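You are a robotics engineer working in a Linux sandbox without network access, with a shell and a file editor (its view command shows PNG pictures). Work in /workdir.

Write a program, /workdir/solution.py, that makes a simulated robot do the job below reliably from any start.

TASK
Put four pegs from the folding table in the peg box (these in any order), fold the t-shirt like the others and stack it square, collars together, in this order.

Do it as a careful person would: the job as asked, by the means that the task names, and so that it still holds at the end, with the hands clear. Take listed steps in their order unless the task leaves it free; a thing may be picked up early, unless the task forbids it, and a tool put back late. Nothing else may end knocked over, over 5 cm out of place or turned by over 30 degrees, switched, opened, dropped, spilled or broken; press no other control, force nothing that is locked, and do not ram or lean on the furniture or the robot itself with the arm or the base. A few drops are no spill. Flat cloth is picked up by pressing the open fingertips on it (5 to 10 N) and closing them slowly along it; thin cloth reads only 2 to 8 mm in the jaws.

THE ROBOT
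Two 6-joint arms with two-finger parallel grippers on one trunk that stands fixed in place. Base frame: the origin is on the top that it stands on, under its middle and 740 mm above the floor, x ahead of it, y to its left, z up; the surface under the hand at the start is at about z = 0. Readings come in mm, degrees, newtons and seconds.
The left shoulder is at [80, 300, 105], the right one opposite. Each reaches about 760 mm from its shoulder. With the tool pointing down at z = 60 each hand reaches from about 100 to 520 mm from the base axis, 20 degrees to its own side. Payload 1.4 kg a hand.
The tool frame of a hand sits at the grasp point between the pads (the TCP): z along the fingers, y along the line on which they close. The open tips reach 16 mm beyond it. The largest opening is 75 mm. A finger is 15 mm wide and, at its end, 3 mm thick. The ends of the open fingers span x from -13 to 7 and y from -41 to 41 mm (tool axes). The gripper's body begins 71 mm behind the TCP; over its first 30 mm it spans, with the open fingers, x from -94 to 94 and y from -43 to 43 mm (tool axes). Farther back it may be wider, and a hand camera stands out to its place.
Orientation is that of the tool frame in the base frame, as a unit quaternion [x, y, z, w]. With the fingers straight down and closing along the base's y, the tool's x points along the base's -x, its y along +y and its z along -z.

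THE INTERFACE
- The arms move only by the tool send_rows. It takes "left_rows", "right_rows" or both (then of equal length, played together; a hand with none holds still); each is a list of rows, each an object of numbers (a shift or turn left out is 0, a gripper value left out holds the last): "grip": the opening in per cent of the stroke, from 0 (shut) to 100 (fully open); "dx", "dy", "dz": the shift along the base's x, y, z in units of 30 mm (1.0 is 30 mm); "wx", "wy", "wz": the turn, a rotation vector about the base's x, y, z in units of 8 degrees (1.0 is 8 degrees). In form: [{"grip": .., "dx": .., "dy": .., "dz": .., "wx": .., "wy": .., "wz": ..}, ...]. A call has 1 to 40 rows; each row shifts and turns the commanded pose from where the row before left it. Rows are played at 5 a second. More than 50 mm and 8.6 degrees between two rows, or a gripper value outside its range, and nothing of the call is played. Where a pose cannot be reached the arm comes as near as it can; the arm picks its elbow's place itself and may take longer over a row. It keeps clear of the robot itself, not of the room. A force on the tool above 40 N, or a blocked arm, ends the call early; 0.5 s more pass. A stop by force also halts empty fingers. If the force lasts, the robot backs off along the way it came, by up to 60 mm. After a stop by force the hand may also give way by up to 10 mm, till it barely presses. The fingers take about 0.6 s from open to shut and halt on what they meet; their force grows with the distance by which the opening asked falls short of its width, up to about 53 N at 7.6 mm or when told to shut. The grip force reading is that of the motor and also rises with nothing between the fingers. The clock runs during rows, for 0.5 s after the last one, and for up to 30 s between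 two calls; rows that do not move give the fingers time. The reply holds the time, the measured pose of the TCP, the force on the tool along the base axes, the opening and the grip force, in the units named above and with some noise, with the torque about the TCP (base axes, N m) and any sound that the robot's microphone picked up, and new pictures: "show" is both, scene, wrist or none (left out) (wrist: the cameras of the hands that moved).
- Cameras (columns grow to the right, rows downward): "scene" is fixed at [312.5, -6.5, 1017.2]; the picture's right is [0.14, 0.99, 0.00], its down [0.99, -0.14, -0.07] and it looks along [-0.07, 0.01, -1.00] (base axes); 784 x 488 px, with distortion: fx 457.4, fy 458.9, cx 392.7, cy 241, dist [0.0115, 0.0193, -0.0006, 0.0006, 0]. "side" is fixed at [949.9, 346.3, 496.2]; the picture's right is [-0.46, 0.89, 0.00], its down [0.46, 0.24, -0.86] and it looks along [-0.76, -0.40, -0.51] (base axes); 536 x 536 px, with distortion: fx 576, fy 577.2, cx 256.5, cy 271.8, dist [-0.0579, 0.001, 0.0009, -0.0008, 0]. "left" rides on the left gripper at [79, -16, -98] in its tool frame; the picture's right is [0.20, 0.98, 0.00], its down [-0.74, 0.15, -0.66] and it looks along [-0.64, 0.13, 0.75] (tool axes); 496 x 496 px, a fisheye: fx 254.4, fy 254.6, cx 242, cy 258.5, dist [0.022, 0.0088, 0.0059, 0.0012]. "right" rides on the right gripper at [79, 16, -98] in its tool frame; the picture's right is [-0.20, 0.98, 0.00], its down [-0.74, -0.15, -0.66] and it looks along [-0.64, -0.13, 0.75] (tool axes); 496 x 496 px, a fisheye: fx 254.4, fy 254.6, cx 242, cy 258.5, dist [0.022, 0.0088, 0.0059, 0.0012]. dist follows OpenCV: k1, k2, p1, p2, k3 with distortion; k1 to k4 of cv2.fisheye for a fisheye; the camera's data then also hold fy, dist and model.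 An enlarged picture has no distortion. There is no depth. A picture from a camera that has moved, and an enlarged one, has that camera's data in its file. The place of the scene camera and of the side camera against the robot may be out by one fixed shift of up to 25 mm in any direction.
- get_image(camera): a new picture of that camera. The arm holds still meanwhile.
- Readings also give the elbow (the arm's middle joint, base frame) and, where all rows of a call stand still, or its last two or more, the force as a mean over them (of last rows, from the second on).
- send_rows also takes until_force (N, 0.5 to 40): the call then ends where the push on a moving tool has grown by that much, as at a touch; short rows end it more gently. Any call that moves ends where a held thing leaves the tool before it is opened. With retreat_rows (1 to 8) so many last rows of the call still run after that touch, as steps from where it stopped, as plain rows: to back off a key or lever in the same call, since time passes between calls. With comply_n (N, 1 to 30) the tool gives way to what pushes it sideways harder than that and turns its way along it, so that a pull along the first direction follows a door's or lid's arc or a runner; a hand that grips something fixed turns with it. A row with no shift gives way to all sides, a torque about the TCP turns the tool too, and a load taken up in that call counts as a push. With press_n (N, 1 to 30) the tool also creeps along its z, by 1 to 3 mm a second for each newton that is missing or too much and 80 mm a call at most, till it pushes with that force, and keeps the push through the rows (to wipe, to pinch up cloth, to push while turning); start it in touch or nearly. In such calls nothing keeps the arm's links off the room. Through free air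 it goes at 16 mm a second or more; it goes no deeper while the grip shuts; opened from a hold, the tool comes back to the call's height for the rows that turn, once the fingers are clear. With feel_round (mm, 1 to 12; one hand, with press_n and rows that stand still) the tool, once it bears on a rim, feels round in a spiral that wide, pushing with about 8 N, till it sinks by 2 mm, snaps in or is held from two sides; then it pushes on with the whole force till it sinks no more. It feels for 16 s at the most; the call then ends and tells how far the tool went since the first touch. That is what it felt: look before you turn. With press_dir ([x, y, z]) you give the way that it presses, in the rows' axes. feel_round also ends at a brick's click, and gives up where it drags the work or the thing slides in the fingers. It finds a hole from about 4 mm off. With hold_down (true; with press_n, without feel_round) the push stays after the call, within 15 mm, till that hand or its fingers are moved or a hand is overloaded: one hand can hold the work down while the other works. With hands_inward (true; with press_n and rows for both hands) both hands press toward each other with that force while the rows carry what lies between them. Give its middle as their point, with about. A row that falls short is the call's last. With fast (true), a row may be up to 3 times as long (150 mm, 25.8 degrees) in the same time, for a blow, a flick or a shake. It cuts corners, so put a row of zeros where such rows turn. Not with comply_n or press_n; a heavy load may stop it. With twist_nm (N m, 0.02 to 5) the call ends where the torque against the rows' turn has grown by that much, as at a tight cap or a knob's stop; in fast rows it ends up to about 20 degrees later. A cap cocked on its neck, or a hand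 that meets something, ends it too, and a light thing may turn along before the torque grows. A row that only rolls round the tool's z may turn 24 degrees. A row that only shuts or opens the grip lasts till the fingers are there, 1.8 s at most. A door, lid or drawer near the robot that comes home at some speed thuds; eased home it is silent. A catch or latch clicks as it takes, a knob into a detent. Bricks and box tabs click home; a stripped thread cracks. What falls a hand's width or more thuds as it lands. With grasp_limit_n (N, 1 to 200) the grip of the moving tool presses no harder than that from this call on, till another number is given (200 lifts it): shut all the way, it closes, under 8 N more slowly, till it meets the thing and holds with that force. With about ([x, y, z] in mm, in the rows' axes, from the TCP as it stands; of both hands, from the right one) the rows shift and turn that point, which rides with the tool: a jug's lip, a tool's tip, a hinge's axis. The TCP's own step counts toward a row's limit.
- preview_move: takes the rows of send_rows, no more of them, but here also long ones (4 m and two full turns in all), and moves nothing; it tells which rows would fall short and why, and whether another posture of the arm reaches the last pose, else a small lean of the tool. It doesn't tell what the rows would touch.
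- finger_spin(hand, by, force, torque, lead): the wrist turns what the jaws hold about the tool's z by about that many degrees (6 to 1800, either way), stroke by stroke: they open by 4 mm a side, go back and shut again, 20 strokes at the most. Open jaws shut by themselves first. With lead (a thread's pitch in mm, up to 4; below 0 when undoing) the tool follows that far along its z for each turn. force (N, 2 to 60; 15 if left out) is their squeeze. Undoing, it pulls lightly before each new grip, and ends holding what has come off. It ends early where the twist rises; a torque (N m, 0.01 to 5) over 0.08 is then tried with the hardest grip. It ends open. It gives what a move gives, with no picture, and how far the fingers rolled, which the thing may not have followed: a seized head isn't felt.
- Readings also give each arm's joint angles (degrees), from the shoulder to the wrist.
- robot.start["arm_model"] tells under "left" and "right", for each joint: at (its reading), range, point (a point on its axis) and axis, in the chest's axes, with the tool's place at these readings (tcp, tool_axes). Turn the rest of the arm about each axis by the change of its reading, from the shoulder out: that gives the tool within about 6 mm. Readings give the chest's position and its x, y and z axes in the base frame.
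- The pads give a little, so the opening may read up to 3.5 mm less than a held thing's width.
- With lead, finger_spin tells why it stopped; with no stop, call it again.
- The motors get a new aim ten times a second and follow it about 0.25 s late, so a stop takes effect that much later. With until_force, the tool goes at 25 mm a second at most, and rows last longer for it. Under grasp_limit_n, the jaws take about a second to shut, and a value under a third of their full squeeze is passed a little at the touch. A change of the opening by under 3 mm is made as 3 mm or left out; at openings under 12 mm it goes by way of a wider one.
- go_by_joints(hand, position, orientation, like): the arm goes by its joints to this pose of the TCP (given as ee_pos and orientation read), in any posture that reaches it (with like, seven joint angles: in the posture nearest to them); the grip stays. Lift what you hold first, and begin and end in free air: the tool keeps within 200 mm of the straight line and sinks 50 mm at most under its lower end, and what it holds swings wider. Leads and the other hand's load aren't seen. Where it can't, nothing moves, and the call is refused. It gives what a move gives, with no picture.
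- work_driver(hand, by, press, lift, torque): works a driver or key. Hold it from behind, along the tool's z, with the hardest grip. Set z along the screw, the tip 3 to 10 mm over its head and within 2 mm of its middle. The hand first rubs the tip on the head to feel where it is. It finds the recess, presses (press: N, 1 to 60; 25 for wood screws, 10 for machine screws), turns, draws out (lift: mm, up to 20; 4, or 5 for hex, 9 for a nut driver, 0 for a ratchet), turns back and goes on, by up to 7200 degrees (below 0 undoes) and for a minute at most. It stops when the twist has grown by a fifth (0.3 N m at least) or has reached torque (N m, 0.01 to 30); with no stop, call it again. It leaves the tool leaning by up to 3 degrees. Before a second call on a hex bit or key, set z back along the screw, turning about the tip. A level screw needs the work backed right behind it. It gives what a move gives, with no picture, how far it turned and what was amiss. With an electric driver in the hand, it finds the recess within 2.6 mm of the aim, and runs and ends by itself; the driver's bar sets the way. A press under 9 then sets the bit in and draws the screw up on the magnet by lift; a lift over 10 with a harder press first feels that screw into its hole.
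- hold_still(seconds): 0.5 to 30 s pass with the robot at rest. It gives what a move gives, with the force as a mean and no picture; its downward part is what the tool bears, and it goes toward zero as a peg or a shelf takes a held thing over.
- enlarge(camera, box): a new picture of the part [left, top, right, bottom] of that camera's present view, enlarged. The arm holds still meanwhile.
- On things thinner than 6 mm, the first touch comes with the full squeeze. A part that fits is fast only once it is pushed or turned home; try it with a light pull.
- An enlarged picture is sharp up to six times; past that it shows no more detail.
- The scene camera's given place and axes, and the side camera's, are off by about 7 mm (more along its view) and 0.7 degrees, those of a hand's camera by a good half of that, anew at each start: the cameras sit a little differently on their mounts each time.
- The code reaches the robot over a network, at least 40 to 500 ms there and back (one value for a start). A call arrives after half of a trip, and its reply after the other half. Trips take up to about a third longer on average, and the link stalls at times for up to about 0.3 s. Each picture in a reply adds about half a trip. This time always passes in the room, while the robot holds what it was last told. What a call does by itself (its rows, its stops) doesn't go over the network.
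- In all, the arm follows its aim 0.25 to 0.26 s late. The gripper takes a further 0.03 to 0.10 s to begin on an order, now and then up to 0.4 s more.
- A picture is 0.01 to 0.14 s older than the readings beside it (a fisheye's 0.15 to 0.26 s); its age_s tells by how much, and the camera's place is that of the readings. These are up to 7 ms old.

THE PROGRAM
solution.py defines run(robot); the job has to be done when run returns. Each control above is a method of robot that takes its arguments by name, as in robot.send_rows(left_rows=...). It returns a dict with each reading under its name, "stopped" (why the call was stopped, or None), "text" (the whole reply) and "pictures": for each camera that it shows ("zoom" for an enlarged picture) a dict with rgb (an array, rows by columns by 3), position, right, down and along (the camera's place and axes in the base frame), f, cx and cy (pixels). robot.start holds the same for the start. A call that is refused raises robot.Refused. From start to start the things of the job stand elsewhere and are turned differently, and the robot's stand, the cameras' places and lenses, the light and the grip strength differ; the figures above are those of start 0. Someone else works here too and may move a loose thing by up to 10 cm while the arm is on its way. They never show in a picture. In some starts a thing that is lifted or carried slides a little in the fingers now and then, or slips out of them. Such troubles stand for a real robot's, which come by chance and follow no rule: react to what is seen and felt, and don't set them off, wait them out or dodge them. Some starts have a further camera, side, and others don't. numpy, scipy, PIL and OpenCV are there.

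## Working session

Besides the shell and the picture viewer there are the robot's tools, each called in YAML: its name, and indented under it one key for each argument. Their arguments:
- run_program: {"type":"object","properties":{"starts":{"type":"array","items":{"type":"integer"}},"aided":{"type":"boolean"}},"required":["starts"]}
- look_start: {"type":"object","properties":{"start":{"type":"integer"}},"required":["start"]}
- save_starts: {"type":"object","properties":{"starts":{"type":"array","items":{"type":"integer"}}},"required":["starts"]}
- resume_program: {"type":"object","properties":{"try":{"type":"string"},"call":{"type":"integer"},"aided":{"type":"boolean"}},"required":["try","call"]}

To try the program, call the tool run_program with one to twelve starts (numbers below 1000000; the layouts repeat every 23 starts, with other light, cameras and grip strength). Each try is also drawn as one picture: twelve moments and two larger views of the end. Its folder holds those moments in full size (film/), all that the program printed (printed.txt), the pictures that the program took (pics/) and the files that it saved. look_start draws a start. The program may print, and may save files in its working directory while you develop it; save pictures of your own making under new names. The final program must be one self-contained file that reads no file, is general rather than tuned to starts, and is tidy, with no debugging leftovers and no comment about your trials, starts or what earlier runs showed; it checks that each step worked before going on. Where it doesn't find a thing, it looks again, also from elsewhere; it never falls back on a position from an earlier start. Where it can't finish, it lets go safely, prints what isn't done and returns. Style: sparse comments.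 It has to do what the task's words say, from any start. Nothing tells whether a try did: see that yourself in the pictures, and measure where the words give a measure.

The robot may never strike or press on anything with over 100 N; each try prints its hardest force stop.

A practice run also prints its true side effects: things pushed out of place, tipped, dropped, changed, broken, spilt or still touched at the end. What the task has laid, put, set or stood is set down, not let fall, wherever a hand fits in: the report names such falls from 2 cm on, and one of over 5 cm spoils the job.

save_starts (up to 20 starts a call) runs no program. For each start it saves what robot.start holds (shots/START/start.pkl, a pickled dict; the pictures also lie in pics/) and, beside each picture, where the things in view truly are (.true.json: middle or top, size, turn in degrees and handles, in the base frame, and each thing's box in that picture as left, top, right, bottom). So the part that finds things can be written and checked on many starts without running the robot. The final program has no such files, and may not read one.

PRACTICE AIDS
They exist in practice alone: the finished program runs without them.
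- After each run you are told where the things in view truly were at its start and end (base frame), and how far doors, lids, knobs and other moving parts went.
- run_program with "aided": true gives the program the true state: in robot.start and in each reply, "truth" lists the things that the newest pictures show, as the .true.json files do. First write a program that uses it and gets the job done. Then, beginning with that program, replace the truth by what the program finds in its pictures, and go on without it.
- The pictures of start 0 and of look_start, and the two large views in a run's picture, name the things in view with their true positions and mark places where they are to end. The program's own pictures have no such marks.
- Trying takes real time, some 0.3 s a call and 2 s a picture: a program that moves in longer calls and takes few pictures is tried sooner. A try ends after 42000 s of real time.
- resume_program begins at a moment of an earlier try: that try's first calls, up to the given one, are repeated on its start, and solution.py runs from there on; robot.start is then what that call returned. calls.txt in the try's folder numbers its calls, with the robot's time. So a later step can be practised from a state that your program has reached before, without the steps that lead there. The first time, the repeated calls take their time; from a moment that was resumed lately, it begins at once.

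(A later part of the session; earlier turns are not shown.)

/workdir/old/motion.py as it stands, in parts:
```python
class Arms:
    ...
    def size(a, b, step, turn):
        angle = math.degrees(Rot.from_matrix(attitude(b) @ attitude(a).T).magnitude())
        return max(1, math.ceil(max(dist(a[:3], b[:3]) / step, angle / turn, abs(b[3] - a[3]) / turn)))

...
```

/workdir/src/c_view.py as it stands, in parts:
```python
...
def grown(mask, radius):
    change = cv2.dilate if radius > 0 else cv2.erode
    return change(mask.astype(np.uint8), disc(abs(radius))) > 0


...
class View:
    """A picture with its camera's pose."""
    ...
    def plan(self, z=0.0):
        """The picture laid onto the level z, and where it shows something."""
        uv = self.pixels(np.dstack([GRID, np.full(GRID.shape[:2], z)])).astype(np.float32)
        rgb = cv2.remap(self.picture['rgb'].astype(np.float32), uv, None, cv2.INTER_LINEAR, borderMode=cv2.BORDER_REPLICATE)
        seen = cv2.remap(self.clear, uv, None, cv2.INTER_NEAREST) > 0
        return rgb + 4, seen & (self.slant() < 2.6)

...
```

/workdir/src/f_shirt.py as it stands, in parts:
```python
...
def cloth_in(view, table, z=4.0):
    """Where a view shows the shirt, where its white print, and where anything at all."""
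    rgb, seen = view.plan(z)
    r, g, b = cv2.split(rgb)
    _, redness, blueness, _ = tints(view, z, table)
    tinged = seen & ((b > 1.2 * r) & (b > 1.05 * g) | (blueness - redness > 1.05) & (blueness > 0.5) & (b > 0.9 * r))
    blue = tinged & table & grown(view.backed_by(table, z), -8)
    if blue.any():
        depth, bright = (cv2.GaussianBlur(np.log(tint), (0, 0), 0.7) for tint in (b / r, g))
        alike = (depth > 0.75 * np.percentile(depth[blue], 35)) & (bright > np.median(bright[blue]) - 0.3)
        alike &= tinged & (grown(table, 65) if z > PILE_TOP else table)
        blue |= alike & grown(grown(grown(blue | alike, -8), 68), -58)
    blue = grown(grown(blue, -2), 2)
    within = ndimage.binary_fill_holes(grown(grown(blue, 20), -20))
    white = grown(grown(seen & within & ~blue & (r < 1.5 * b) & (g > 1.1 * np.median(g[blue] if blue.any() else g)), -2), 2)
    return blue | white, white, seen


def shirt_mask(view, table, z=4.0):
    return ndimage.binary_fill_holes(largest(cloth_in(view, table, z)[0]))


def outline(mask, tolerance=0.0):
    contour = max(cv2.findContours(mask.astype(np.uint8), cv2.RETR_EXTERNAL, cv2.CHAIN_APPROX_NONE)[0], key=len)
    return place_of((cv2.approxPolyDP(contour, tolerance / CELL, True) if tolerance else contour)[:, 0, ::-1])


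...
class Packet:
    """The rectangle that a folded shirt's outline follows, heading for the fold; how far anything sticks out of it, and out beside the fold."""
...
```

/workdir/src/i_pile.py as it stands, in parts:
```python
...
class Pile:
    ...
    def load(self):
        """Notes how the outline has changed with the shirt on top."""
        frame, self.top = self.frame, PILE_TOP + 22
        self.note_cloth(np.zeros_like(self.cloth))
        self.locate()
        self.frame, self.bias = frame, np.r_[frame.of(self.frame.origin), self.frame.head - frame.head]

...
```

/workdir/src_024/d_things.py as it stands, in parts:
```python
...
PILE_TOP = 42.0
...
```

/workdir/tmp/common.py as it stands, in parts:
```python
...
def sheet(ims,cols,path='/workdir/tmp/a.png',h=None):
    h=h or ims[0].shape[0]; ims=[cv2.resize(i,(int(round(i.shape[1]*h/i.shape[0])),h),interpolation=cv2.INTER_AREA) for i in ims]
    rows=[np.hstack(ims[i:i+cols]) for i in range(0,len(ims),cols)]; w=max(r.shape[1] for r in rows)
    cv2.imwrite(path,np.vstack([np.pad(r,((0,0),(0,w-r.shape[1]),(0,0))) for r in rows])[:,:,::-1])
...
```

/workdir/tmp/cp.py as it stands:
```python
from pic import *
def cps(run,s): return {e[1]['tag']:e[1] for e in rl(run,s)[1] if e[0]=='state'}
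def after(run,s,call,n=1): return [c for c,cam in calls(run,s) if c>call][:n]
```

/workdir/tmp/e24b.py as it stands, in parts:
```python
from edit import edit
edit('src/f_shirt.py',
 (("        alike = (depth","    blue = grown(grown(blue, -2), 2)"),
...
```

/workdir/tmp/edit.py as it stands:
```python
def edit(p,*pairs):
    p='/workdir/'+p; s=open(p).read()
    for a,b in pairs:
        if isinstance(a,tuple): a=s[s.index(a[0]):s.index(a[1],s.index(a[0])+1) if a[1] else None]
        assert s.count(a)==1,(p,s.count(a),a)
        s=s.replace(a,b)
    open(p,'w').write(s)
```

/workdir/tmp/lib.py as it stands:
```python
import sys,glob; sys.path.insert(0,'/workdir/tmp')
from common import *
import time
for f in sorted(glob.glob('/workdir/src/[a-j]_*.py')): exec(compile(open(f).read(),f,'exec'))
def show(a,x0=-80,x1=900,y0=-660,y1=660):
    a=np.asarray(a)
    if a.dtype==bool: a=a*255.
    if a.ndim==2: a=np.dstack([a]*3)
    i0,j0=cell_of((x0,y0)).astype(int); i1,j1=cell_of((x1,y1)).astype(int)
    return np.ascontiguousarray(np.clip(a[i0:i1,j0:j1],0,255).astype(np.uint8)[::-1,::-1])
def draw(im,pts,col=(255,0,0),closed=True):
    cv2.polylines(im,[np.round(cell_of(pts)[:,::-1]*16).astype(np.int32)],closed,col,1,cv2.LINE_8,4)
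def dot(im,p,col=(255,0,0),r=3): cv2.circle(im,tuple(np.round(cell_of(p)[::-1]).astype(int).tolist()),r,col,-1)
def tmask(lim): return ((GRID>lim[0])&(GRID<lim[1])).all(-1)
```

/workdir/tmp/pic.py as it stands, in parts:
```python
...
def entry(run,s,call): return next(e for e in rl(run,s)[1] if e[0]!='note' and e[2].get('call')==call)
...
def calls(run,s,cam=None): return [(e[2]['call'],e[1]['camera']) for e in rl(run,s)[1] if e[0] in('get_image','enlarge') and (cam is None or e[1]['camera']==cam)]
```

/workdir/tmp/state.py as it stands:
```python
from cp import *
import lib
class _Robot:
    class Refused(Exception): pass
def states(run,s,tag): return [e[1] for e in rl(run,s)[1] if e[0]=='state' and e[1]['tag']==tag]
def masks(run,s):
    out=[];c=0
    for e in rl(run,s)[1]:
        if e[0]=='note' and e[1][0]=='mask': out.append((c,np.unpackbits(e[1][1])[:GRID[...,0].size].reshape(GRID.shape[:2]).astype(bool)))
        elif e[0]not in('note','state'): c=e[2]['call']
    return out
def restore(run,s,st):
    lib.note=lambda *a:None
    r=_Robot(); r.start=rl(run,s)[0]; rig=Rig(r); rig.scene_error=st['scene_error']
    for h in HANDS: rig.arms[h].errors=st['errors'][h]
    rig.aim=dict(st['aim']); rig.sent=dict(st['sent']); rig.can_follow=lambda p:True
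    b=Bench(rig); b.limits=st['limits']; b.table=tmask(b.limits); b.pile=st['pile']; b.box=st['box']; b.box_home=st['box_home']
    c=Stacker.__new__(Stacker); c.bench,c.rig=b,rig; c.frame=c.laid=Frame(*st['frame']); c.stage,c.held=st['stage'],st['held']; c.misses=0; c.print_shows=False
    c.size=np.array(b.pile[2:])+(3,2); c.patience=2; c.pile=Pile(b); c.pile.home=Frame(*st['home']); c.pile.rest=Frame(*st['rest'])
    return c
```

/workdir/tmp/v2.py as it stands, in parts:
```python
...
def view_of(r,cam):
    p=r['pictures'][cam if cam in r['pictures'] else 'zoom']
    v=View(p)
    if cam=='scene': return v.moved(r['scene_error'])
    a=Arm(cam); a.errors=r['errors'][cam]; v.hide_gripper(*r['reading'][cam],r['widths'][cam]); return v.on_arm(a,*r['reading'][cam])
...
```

View /workdir/tmp/a.png

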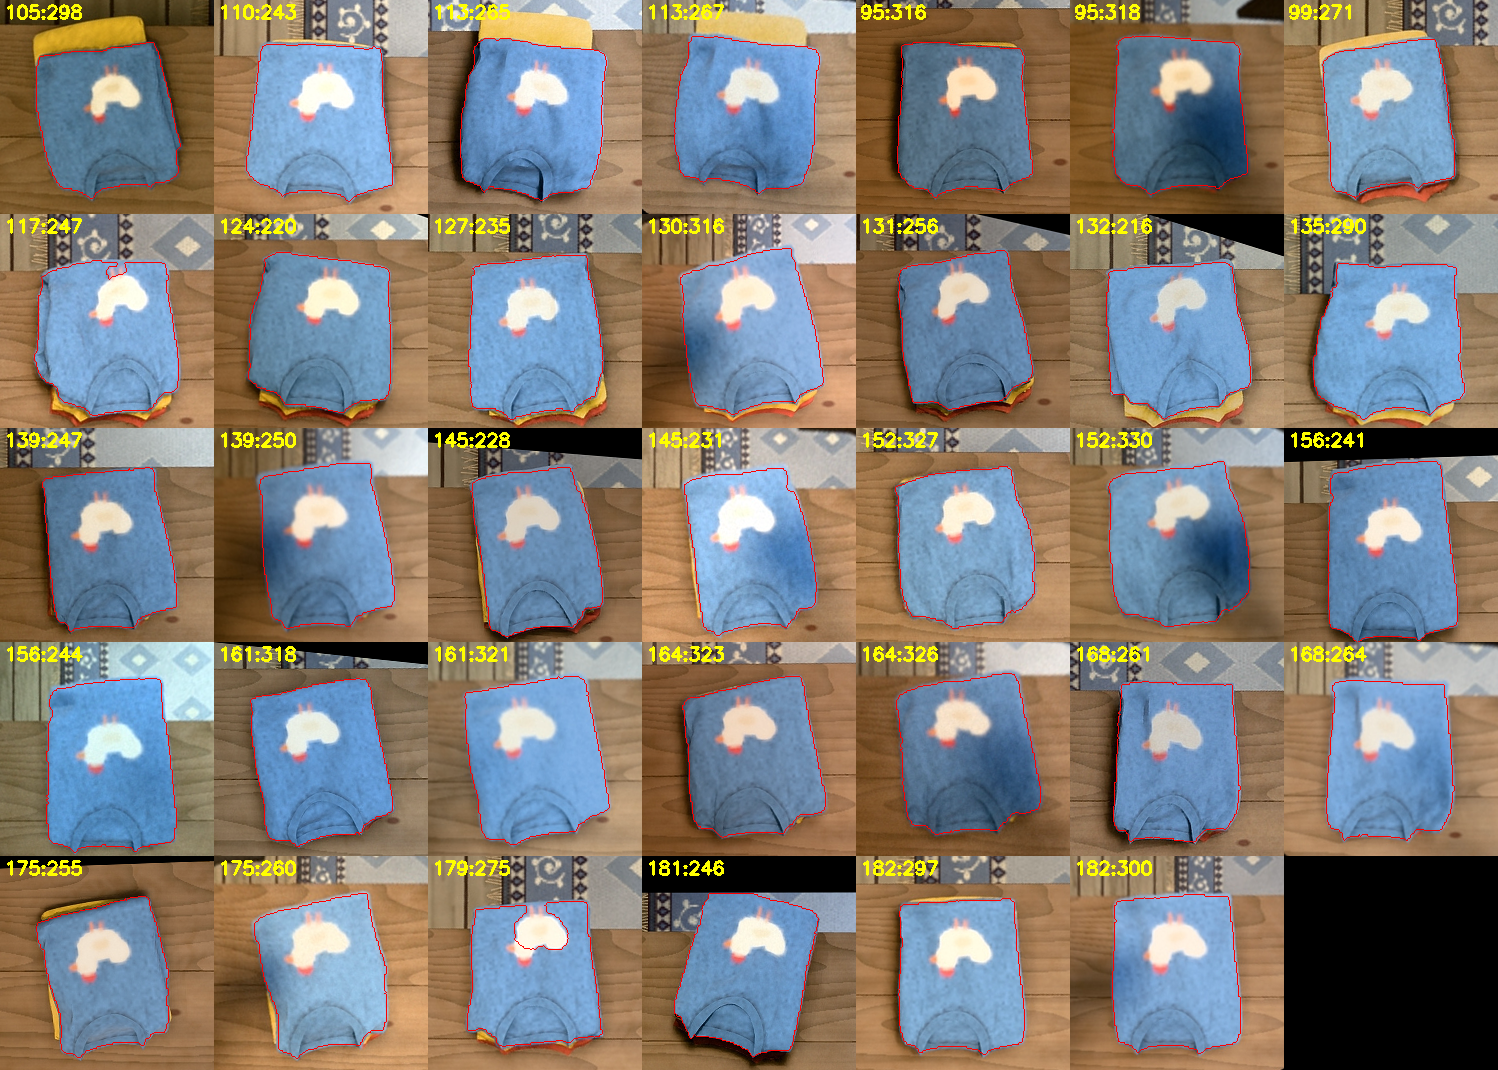

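```bash
cd /workdir; cat > tmp/e24c.py <<'E'
from edit import edit
edit('src/f_shirt.py',
 ("""    within = ndimage.binary_fill_holes(grown(grown(blue, 20), -20))
""","""    bridged = 45 if z > PILE_TOP else 20
    within = ndimage.binary_fill_holes(grown(grown(blue, bridged), -bridged))
"""))
E
cd tmp; python3 e24c.py; cd ..; cat > tmp/col24c.py <<'E'
from state import *
import pickle,lib,sys,time
lib.note=lambda *a:None
D=pickle.load(open('tmp/edge.pkl','rb')); out=[]
for run,s,call,cam,c,lim,pic,place,axes,clear in D:
    rgb=cv2.imdecode(pic['rgb'],1); v=View(dict(pic,rgb=rgb),place,axes,np.unpackbits(clear)[:rgb[...,0].size].reshape(rgb.shape[:2]))
    m=shirt_mask(v,tmask(lim),48); P=Packet(m,0); out.append(f"{s}{cam[0]} {P.size.round().astype(int).tolist()} b{P.bulge:.0f} f{P.fill:.2f}")
print(' | '.join(out))
t=time.time(); n=0
for s in (160,167,179,181,171):
    st=states('024',s,'heap')[0]; T=tmask(st['limits']); o=[]
    for c,m in masks('024',s):
        e=entry('024',s,c)
        if e[0]!='enlarge': continue
        k=shirt_mask(view_of(e[2],e[1]['camera']),T,4); n+=1; o.append(int((k^m).sum()))
    print(s,o)
print((time.time()-t)/n)
E
python3 tmp/col24c.py
```

```text
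105s [214, 200] b4 f0.94 | 105s [214, 200] b4 f0.94 | 105s [214, 200] b4 f0.94 | 110s [227, 205] b9 f0.93 | 110s [226, 204] b11 f0.93 | 110s [226, 204] b10 f0.93 | 113s [231, 210] b3 f0.93 | 113r [220, 210] b6 f0.94 | 113s [230, 211] b2 f0.93 | 95s [222, 196] b7 f0.93 | 95r [230, 197] b6 f0.93 | 95s [222, 196] b6 f0.93 | 99s [218, 185] b6 f0.96 | 99s [217, 185] b6 f0.96 | 99s [217, 185] b5 f0.96 | 117s [226, 204] b10 f0.90 | 117s [226, 204] b10 f0.90 | 117s [226, 205] b10 f0.90 | 124s [228, 213] b4 f0.91 | 124s [227, 213] b3 f0.91 | 124s [227, 213] b3 f0.91 | 127s [236, 199] b3 f0.92 | 127s [235, 199] b4 f0.92 | 127s [235, 199] b4 f0.92 | 130l [227, 197] b4 f0.93 | 130l [223, 193] b3 f0.94 | 130l [220, 191] b3 f0.95 | 131s [223, 187] b2 f0.93 | 131s [223, 186] b2 f0.93 | 131s [223, 186] b2 f0.93 | 132s [224, 209] b5 f0.90 | 132s [223, 208] b4 f0.90 | 132s [223, 209] b4 f0.90 | 135s [226, 217] b8 f0.90 | 135s [226, 217] b8 f0.90 | 135s [226, 217] b8 f0.90 | 139s [236, 184] b3 f0.94 | 139s [235, 184] b3 f0.94 | 139l [240, 188] b4 f0.93 | 145s [239, 174] b4 f0.94 | 145s [239, 173] b4 f0.94 | 145r [235, 177] b5 f0.94 | 152s [234, 201] b2 f0.90 | 152s [233, 201] b3 f0.90 | 152r [236, 206] b2 f0.91 | 156s [263, 189] b4 f0.94 | 156s [263, 188] b5 f0.93 | 156r [253, 188] b5 f0.95 | 161s [231, 193] b3 f0.95 | 161s [232, 193] b3 f0.95 | 161l [234, 196] b4 f0.95 | 164s [225, 196] b4 f0.93 | 164s [225, 196] b4 f0.93 | 164r [228, 201] b3 f0.93 | 168s [237, 185] b3 f0.94 | 168s [237, 185] b3 f0.94 | 168r [236, 188] b3 f0.93 | 175s [214, 178] b5 f0.95 | 175s [213, 177] b5 f0.94 | 175l [221, 178] b4 f0.94 | 179s [209, 186] b10 f0.94 | 179s [209, 187] b10 f0.94 | 179s [208, 186] b10 f0.94 | 181s [231, 183] b5 f0.94 | 181s [232, 182] b5 f0.94 | 181s [231, 183] b5 f0.94 | 182s [226, 185] b7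 f0.95 | 182s [225, 184] b7 f0.95 | 182l [232, 189] b6 f0.94
160 [804, 24, 19, 31, 19, 22, 24, 33, 13, 135, 138, 2718]
167 [537, 13, 15, 26, 30, 24, 22, 23, 21, 16, 13, 49, 57, 21, 26, 29, 29, 16, 25, 12, 74, 80, 1913, 2146]
179 [24, 20, 31, 32, 50, 42, 45, 64, 85, 2175]
181 [18, 15, 27, 24, 51, 35, 40, 145, 144, 1677, 462, 12, 10, 33, 21, 23, 58, 23, 22, 19]
171 [14, 63, 66]
0.23281110887942108
```

```bash
cd /workdir; sed -n '/CHECKPOINT slid/,$p' runs/024_start174/log.txt | grep -vE 'preview|^mask|^plan|^left|get_image' | cut -c1-200 | sed -n '3,70p' | grep -E '^(push|TRUTH|floor|on pile|packet|showing)|stopped|# shirt'| cut -c1-175
```

```text
  # shirt [[155, 19, 12], [196, 2, 6], [250, 16, 10], [199, -55, 9]] [129.0, 38.0, 2.0] 0.25
packet [[211.3, -18.9], -36.35] [223.5, 175.3] 3.91 3.95 0.94 [-0.4, -0.2, 0.5]
  # shirt [[376, 0, 53], [415, 7, 48], [454, 55, 51], [452, -31, 50]] [364.0, 24.0, 49.0] 0.26
packet [[463.2, 19.1], 0.4] [212.4, 181.6] 5.69 11.02 0.94 [0.5, -5.4, 4.9]
  # shirt [[376, 0, 53], [415, 7, 48], [454, 55, 51], [452, -31, 50]] [364.0, 24.0, 49.0] 0.26
showing None
on pile [[464.9, 17.0], -4.36] [-1.8, 2.0] 4.77 -5.74 13.03
  # shirt [[376, 0, 53], [415, 7, 48], [454, 55, 51], [452, -31, 50]] [364.0, 24.0, 49.0] 0.26
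TRUTH on pile 323 [['blue t-shi', [469.0, 19.0, 56.0], None], ['folded yel', [466.0, 19.0, 31.0], 86.0], ['folded red', [456.0, 27.0, 10.0], 84.0]]
  # shirt [[376, 0, 53], [415, 7, 48], [454, 55, 51], [452, -31, 50]] [364.0, 24.0, 49.0] 0.26
TRUTH pile [[462.7, 18.2], 0.12] []
  # shirt [[376, 0, 53], [415, 7, 48], [454, 55, 51], [452, -31, 50]] [364.0, 24.0, 49.0] 0.26
TRUTH pile [[464.9, 17.0], -4.36] []
push right 90.0 9.0 28.5 95.0 [[464.9, 17.0], -4.36] [[434.1, 106.9], 24.14] [489.5, -90.8, 17.1, -93.5, 1.7, 21.9] [493.8, 28.8, 11.7, -82.3, -9.0, 20.1]
floor 0.16
pushed [9.3, -10.3, 4.6] -0.82
  # shirt [[380, 46, 53], [413, 69, 48], [426, 130, 51], [463, 53, 50]] [359.0, 62.0, 49.0] 0.26
  # shirt [[380, 46, 53], [413, 69, 48], [426, 130, 51], [463, 53, 50]] [359.0, 62.0, 49.0] 0.26
TRUTH pile [[452.6, 103.5], 22.46] [['y', [453.0, 103.0, 31.0], 24.0], ['r', [442.0, 101.0, 10.0], 21.0]]
push right 90.0 9.0 0.0 145.0 [[452.6, 103.5], 22.46] [[376.9, 227.2], 22.46] [497.8, 7.9, 12.5, -84.3, -8.4, 20.3] [403.9, 134.9, 10.7, -67.9, -8.4, 20.3]
floor -0.57
pushed [8.8, -1.1, 7.8] 1.34
  # shirt [[313, 178, 53], [348, 199, 48], [366, 258, 51], [396, 178, 50]] [293.0, 197.0, 49.0] 0.26
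  # shirt [[313, 178, 53], [348, 199, 48], [366, 258, 51], [396, 178, 50]] [293.0, 197.0, 49.0] 0.26
  # shirt [[313, 178, 53], [348, 199, 48], [366, 258, 51], [396, 178, 50]] [293.0, 197.0, 49.0] 0.26
TRUTH pile [[398.1, 198.2], -8.37] [['y', [391.0, 229.0, 31.0], 19.0], ['r', [379.0, 225.0, 10.0], 16.0]]
push left 270.0 -9.0 -14.25 95.0 [[398.1, 198.2], -8.37] [[358.7, 111.8], -22.62] [432.3, 300.0, 18.3, -0.8, -3.2, -21.8] [403.6, 196.7, 18.5, -17.6, -8.5, -20.3]
floor 40.9
floor 40.38
```

View /workdir/runs/024_start174/film.png

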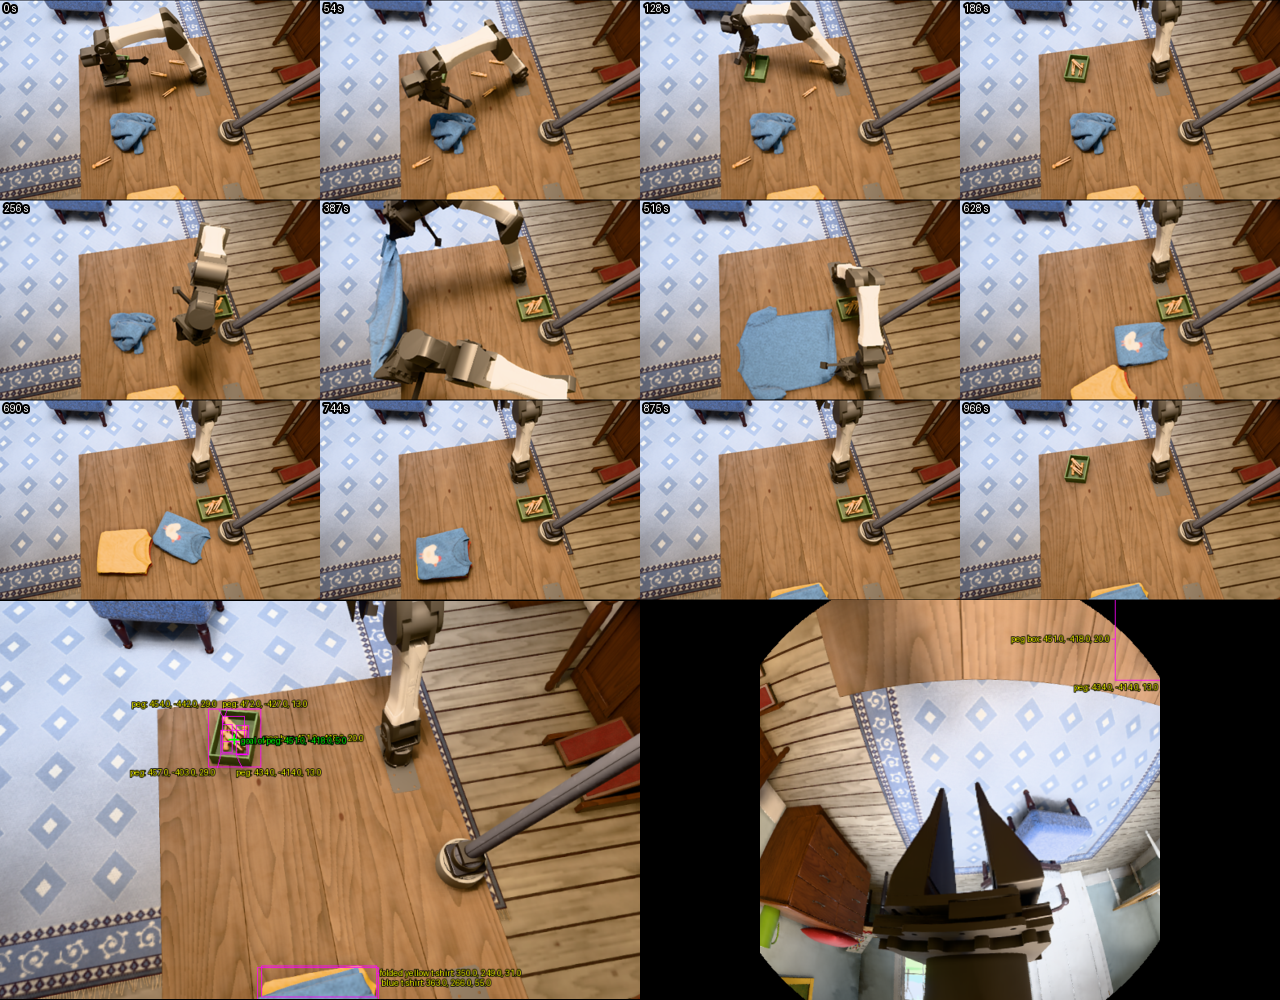

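```bash
cd /workdir; sed -n '/^pushed \[8.8, -1.1/,$p' runs/024_start174/log.txt | grep -vE 'preview|^mask|^plan|# shirt' | cut -c1-170 | head -50; sed -n '/CHECKPOINT packet/,/CHECKPOINT slid/p' runs/024_start174/log.txt | grep -E '^(push|TRUTH|packet|left)' | cut -c1-150 | uniq
```

```text
pushed [8.8, -1.1, 7.8] 1.34
  #341 t=783.4 +13s send_rows 5 r[411, 119, 144] w0.0 F[9, 8, 4]
  #342 t=787.7 +11s send_rows 17 r[112, -594, 196] w0.0 F[1, -3, 1]
  #343 t=None +3s get_image scene 
  #344 t=792.3 +12s send_rows 11 l[388, 160, 298] w0.0 F[1, 0, 0]
  #345 t=None +3s get_image left 
  #346 t=798.5 +15s send_rows 11 l[112, 594, 202] w0.0 F[0, 0, 1]
  #347 t=802.4 +10s send_rows 15 r[249, 31, 304] w0.0 F[-1, -1, -3]
  #348 t=None +3s get_image right 
pile at [396.0, 199.6] -3.89 258.89 188.03 [[376.9, 227.2], 22.46]
TRUTH pile [[398.1, 198.2], -8.37] [['y', [391.0, 229.0, 31.0], 19.0], ['r', [379.0, 225.0, 10.0], 16.0]]
left 49.47
push left 270.0 -9.0 -14.25 95.0 [[398.1, 198.2], -8.37] [[358.7, 111.8], -22.62] [432.3, 300.0, 18.3, -0.8, -3.2, -21.8] [403.6, 196.7, 18.5, -17.6, -8.5, -20.3]
  #350 t=810.2 +11s send_rows 15 r[112, -585, 203] w0.0 F[0, 0, 1]
  #351 t=813.3 +8s send_rows 11 l[437, 327, 112] w0.0 F[-8, -2, -2]
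  #352 t=815.1 +37s send_rows 5 l[437, 330, 57] w0.0 F[5, 5, 19]
floor 40.9
  #353 t=816.3 +35s send_rows 2 l[437, 330, 56] w0.0 F[4, 5, 20]
floor 40.38
  #354 t=817.5 +36s send_rows 2 l[432, 328, 14] w0.0 F[1, 2, 9]
floor -2.09
  #355 t=820.5 +69s send_rows 11 l[408, 201, 18] w0.0 F[9, 1, 0]
pushed [4.2, 4.6, -0.4] 2.29
  #356 t=822.3 +34s send_rows 5 l[413, 215, 149] w0.0 F[-5, 0, -3]
  #357 t=825.6 +7s send_rows 12 l[112, 593, 202] w0.0 F[0, -1, 0]
  #358 t=None +3s get_image scene 
  #359 t=830.2 +10s send_rows 11 l[350, 116, 302] w0.0 F[0, 0, -1]
  #360 t=None +3s get_image left 
pile at [335.4, 134.7] 170.6 218.84 193.54 [[358.7, 111.8], -22.62]
TRUTH pile [[337.3, 133.2], -13.88] [['y', [325.0, 118.0, 31.0], -14.0], ['r', [322.0, 130.0, 10.0], -13.0]]
left 112.81
push left 90.0 0.0 0.0 55.0 [[337.3, 133.2], -13.88] [[350.5, 186.6], -13.88] [303.3, 32.8, 19.8, -107.0, 5.3, 21.4] [318.9, 95.9, 20.5, -97.4, 5.3, 21.4]
  #362 t=837.2 +9s send_rows 14 l[297, 9, 113] w0.0 F[1, -2, 2]
  #363 t=839.0 +4s send_rows 5 l[297, 8, 26] w0.0 F[-1, 1, 0]
floor 8.71
  #364 t=840.2 +3s send_rows 2 l[297, 8, 19] w0.0 F[-3, 5, 1]
floor 1.47
  #365 t=842.4 +34s send_rows 7 l[318, 93, 20] w0.0 F[2, -3, 0]
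pushed [-1.1, -2.8, -0.7] 2.64
  #366 t=844.2 +8s send_rows 5 l[314, 78, 151] w0.0 F[3, -4, 1]
  #367 t=848.0 +11s send_rows 15 l[108, 593, 203] w0.0 F[0, -2, -1]
  #368 t=None +4s get_image scene 
  #369 t=852.5 +11s send_rows 11 l[353, 147, 296] w0.0 F[1, -1, -1]
  #370 t=None +3s get_image left 
  #371 t=857.5 +12s send_rows 7 l[309, 209, 299] w0.0 F[0, 0, 1]
  #372 t=None +3s get_image left 
pile at [350.9, 203.4] 170.11 221.59 194.17 [[350.5, 186.6], -13.88]
TRUTH pile [[352.9, 201.9], -14.37] [['y', [339.0, 186.0, 31.0], -14.0], ['r', [336.0, 198.0, 10.0], -14.0]]
left 42.44
push left 90.0 -9.0 8.25 55.0 [[352.9, 201.9], -14.37] [[371.0, 253.8], -6.12] [317.4, 101.9, 20.7, -96.7, 5.5, 21.3] [357.2, 159.1, 20.6, -84.5, 2.3, 21.9]
TRUTH packet 268 [['blue t-shi', [232.0, 10.0, 16.0], None], ['folded yel', [365.0, 330.0, 31.0], 91.0], ['folded red', [353.0, 338.0, 10.0], 88.0]]
TRUTH pile [[371.4, 335.6], 1.92] [['y', [365.0, 330.0, 31.0], 1.0], ['r', [353.0, 338.0, 10.0], -2.0]]
packet [[216.1, 5.4], -2.16] [221.8, 176.9] 5.49 0.15 0.94 [-1.1, 2.9, -1.8]
left 223.88
push left 270.0 9.0 21.75 145.0 [[371.4, 335.6], 1.92] [[425.3, 200.9], 23.67] [330.8, 442.7, 20.5, 56.4, 1.2, -35.0] [366.2, 282.5, 18.1, 25.4, 14.1,
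pushed [-1.6, 5.6, -2.2] 1.61
TRUTH pile [[404.6, 193.0], 18.18] [['y', [405.0, 190.0, 31.0], 16.0], ['r', [392.0, 186.0, 10.0], 13.0]]
left 144.1
push left 270.0 9.0 0.0 95.0 [[404.6, 193.0], 18.18] [[448.0, 108.5], 18.18] [349.5, 286.1, 21.2, 116.3, 6.9, -20.9] [405.8, 195.3, 19.7, 102.5, 6.9, 
pushed [-0.0, 2.3, -1.3] 1.25
TRUTH pile [[442.7, 96.6], 15.25] [['y', [438.0, 97.0, 31.0], 14.0], ['r', [426.0, 92.0, 10.0], 11.0]]
left 52.34
push left 270.0 9.0 -14.25 95.0 [[442.7, 96.6], 15.25] [[470.7, 5.8], 1.0] [405.7, 196.0, 19.7, 102.6, 5.8, -21.2] [469.7, 101.4, 17.6, 93.6, 0.4, -22
pushed [2.1, 1.7, -2.2] -1.67
TRUTH pile [[460.3, 0.4], -9.18] []
left 4.92
push right 90.0 -9.0 7.5 25.0 [[460.3, 0.4], -9.18] [[466.6, 24.6], -1.68] [447.6, -104.6, 18.1, -92.7, 3.5, 21.7] [470.6, -71.2, 17.3, -90.3, 0.6, 22
pushed [-2.9, -8.7, 0.3] 0.47
TRUTH pile [[464.9, 17.0], -4.36] []
left -4.76
```

```bash
cd /workdir; cat > tmp/v24c.py <<'E'
from state import *
import sys
def over(run,s,c,box,z):
    im=top(run,s,c,box,z,1.4); e=entry(run,s,c); v=view_of(e[2],e[1]['camera']); st=states(run,s,'heap')[0]
    m=shirt_mask(v,tmask(st['limits']),z); seen=v.plan(z)[1]
    for k,col in((m,(255,0,0)),(seen,(0,255,0))):
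        q=outline(k); cv2.polylines(im,[(np.c_[box[3]-q[:,1],box[1]-q[:,0]]/1.4).astype(np.int32)],True,col,1)
    return im
ims=[over('024',174,c,(130,650,-30,490),46) for c in(343,345,348,370)]+[top('024',174,c,(80,600,-200,320),8,1.4) for c,_ in calls('024',174) if 268<c<315][:8]
sheet(ims,4)
E
python3 tmp/v24c.py
```

```text
(no output)
```

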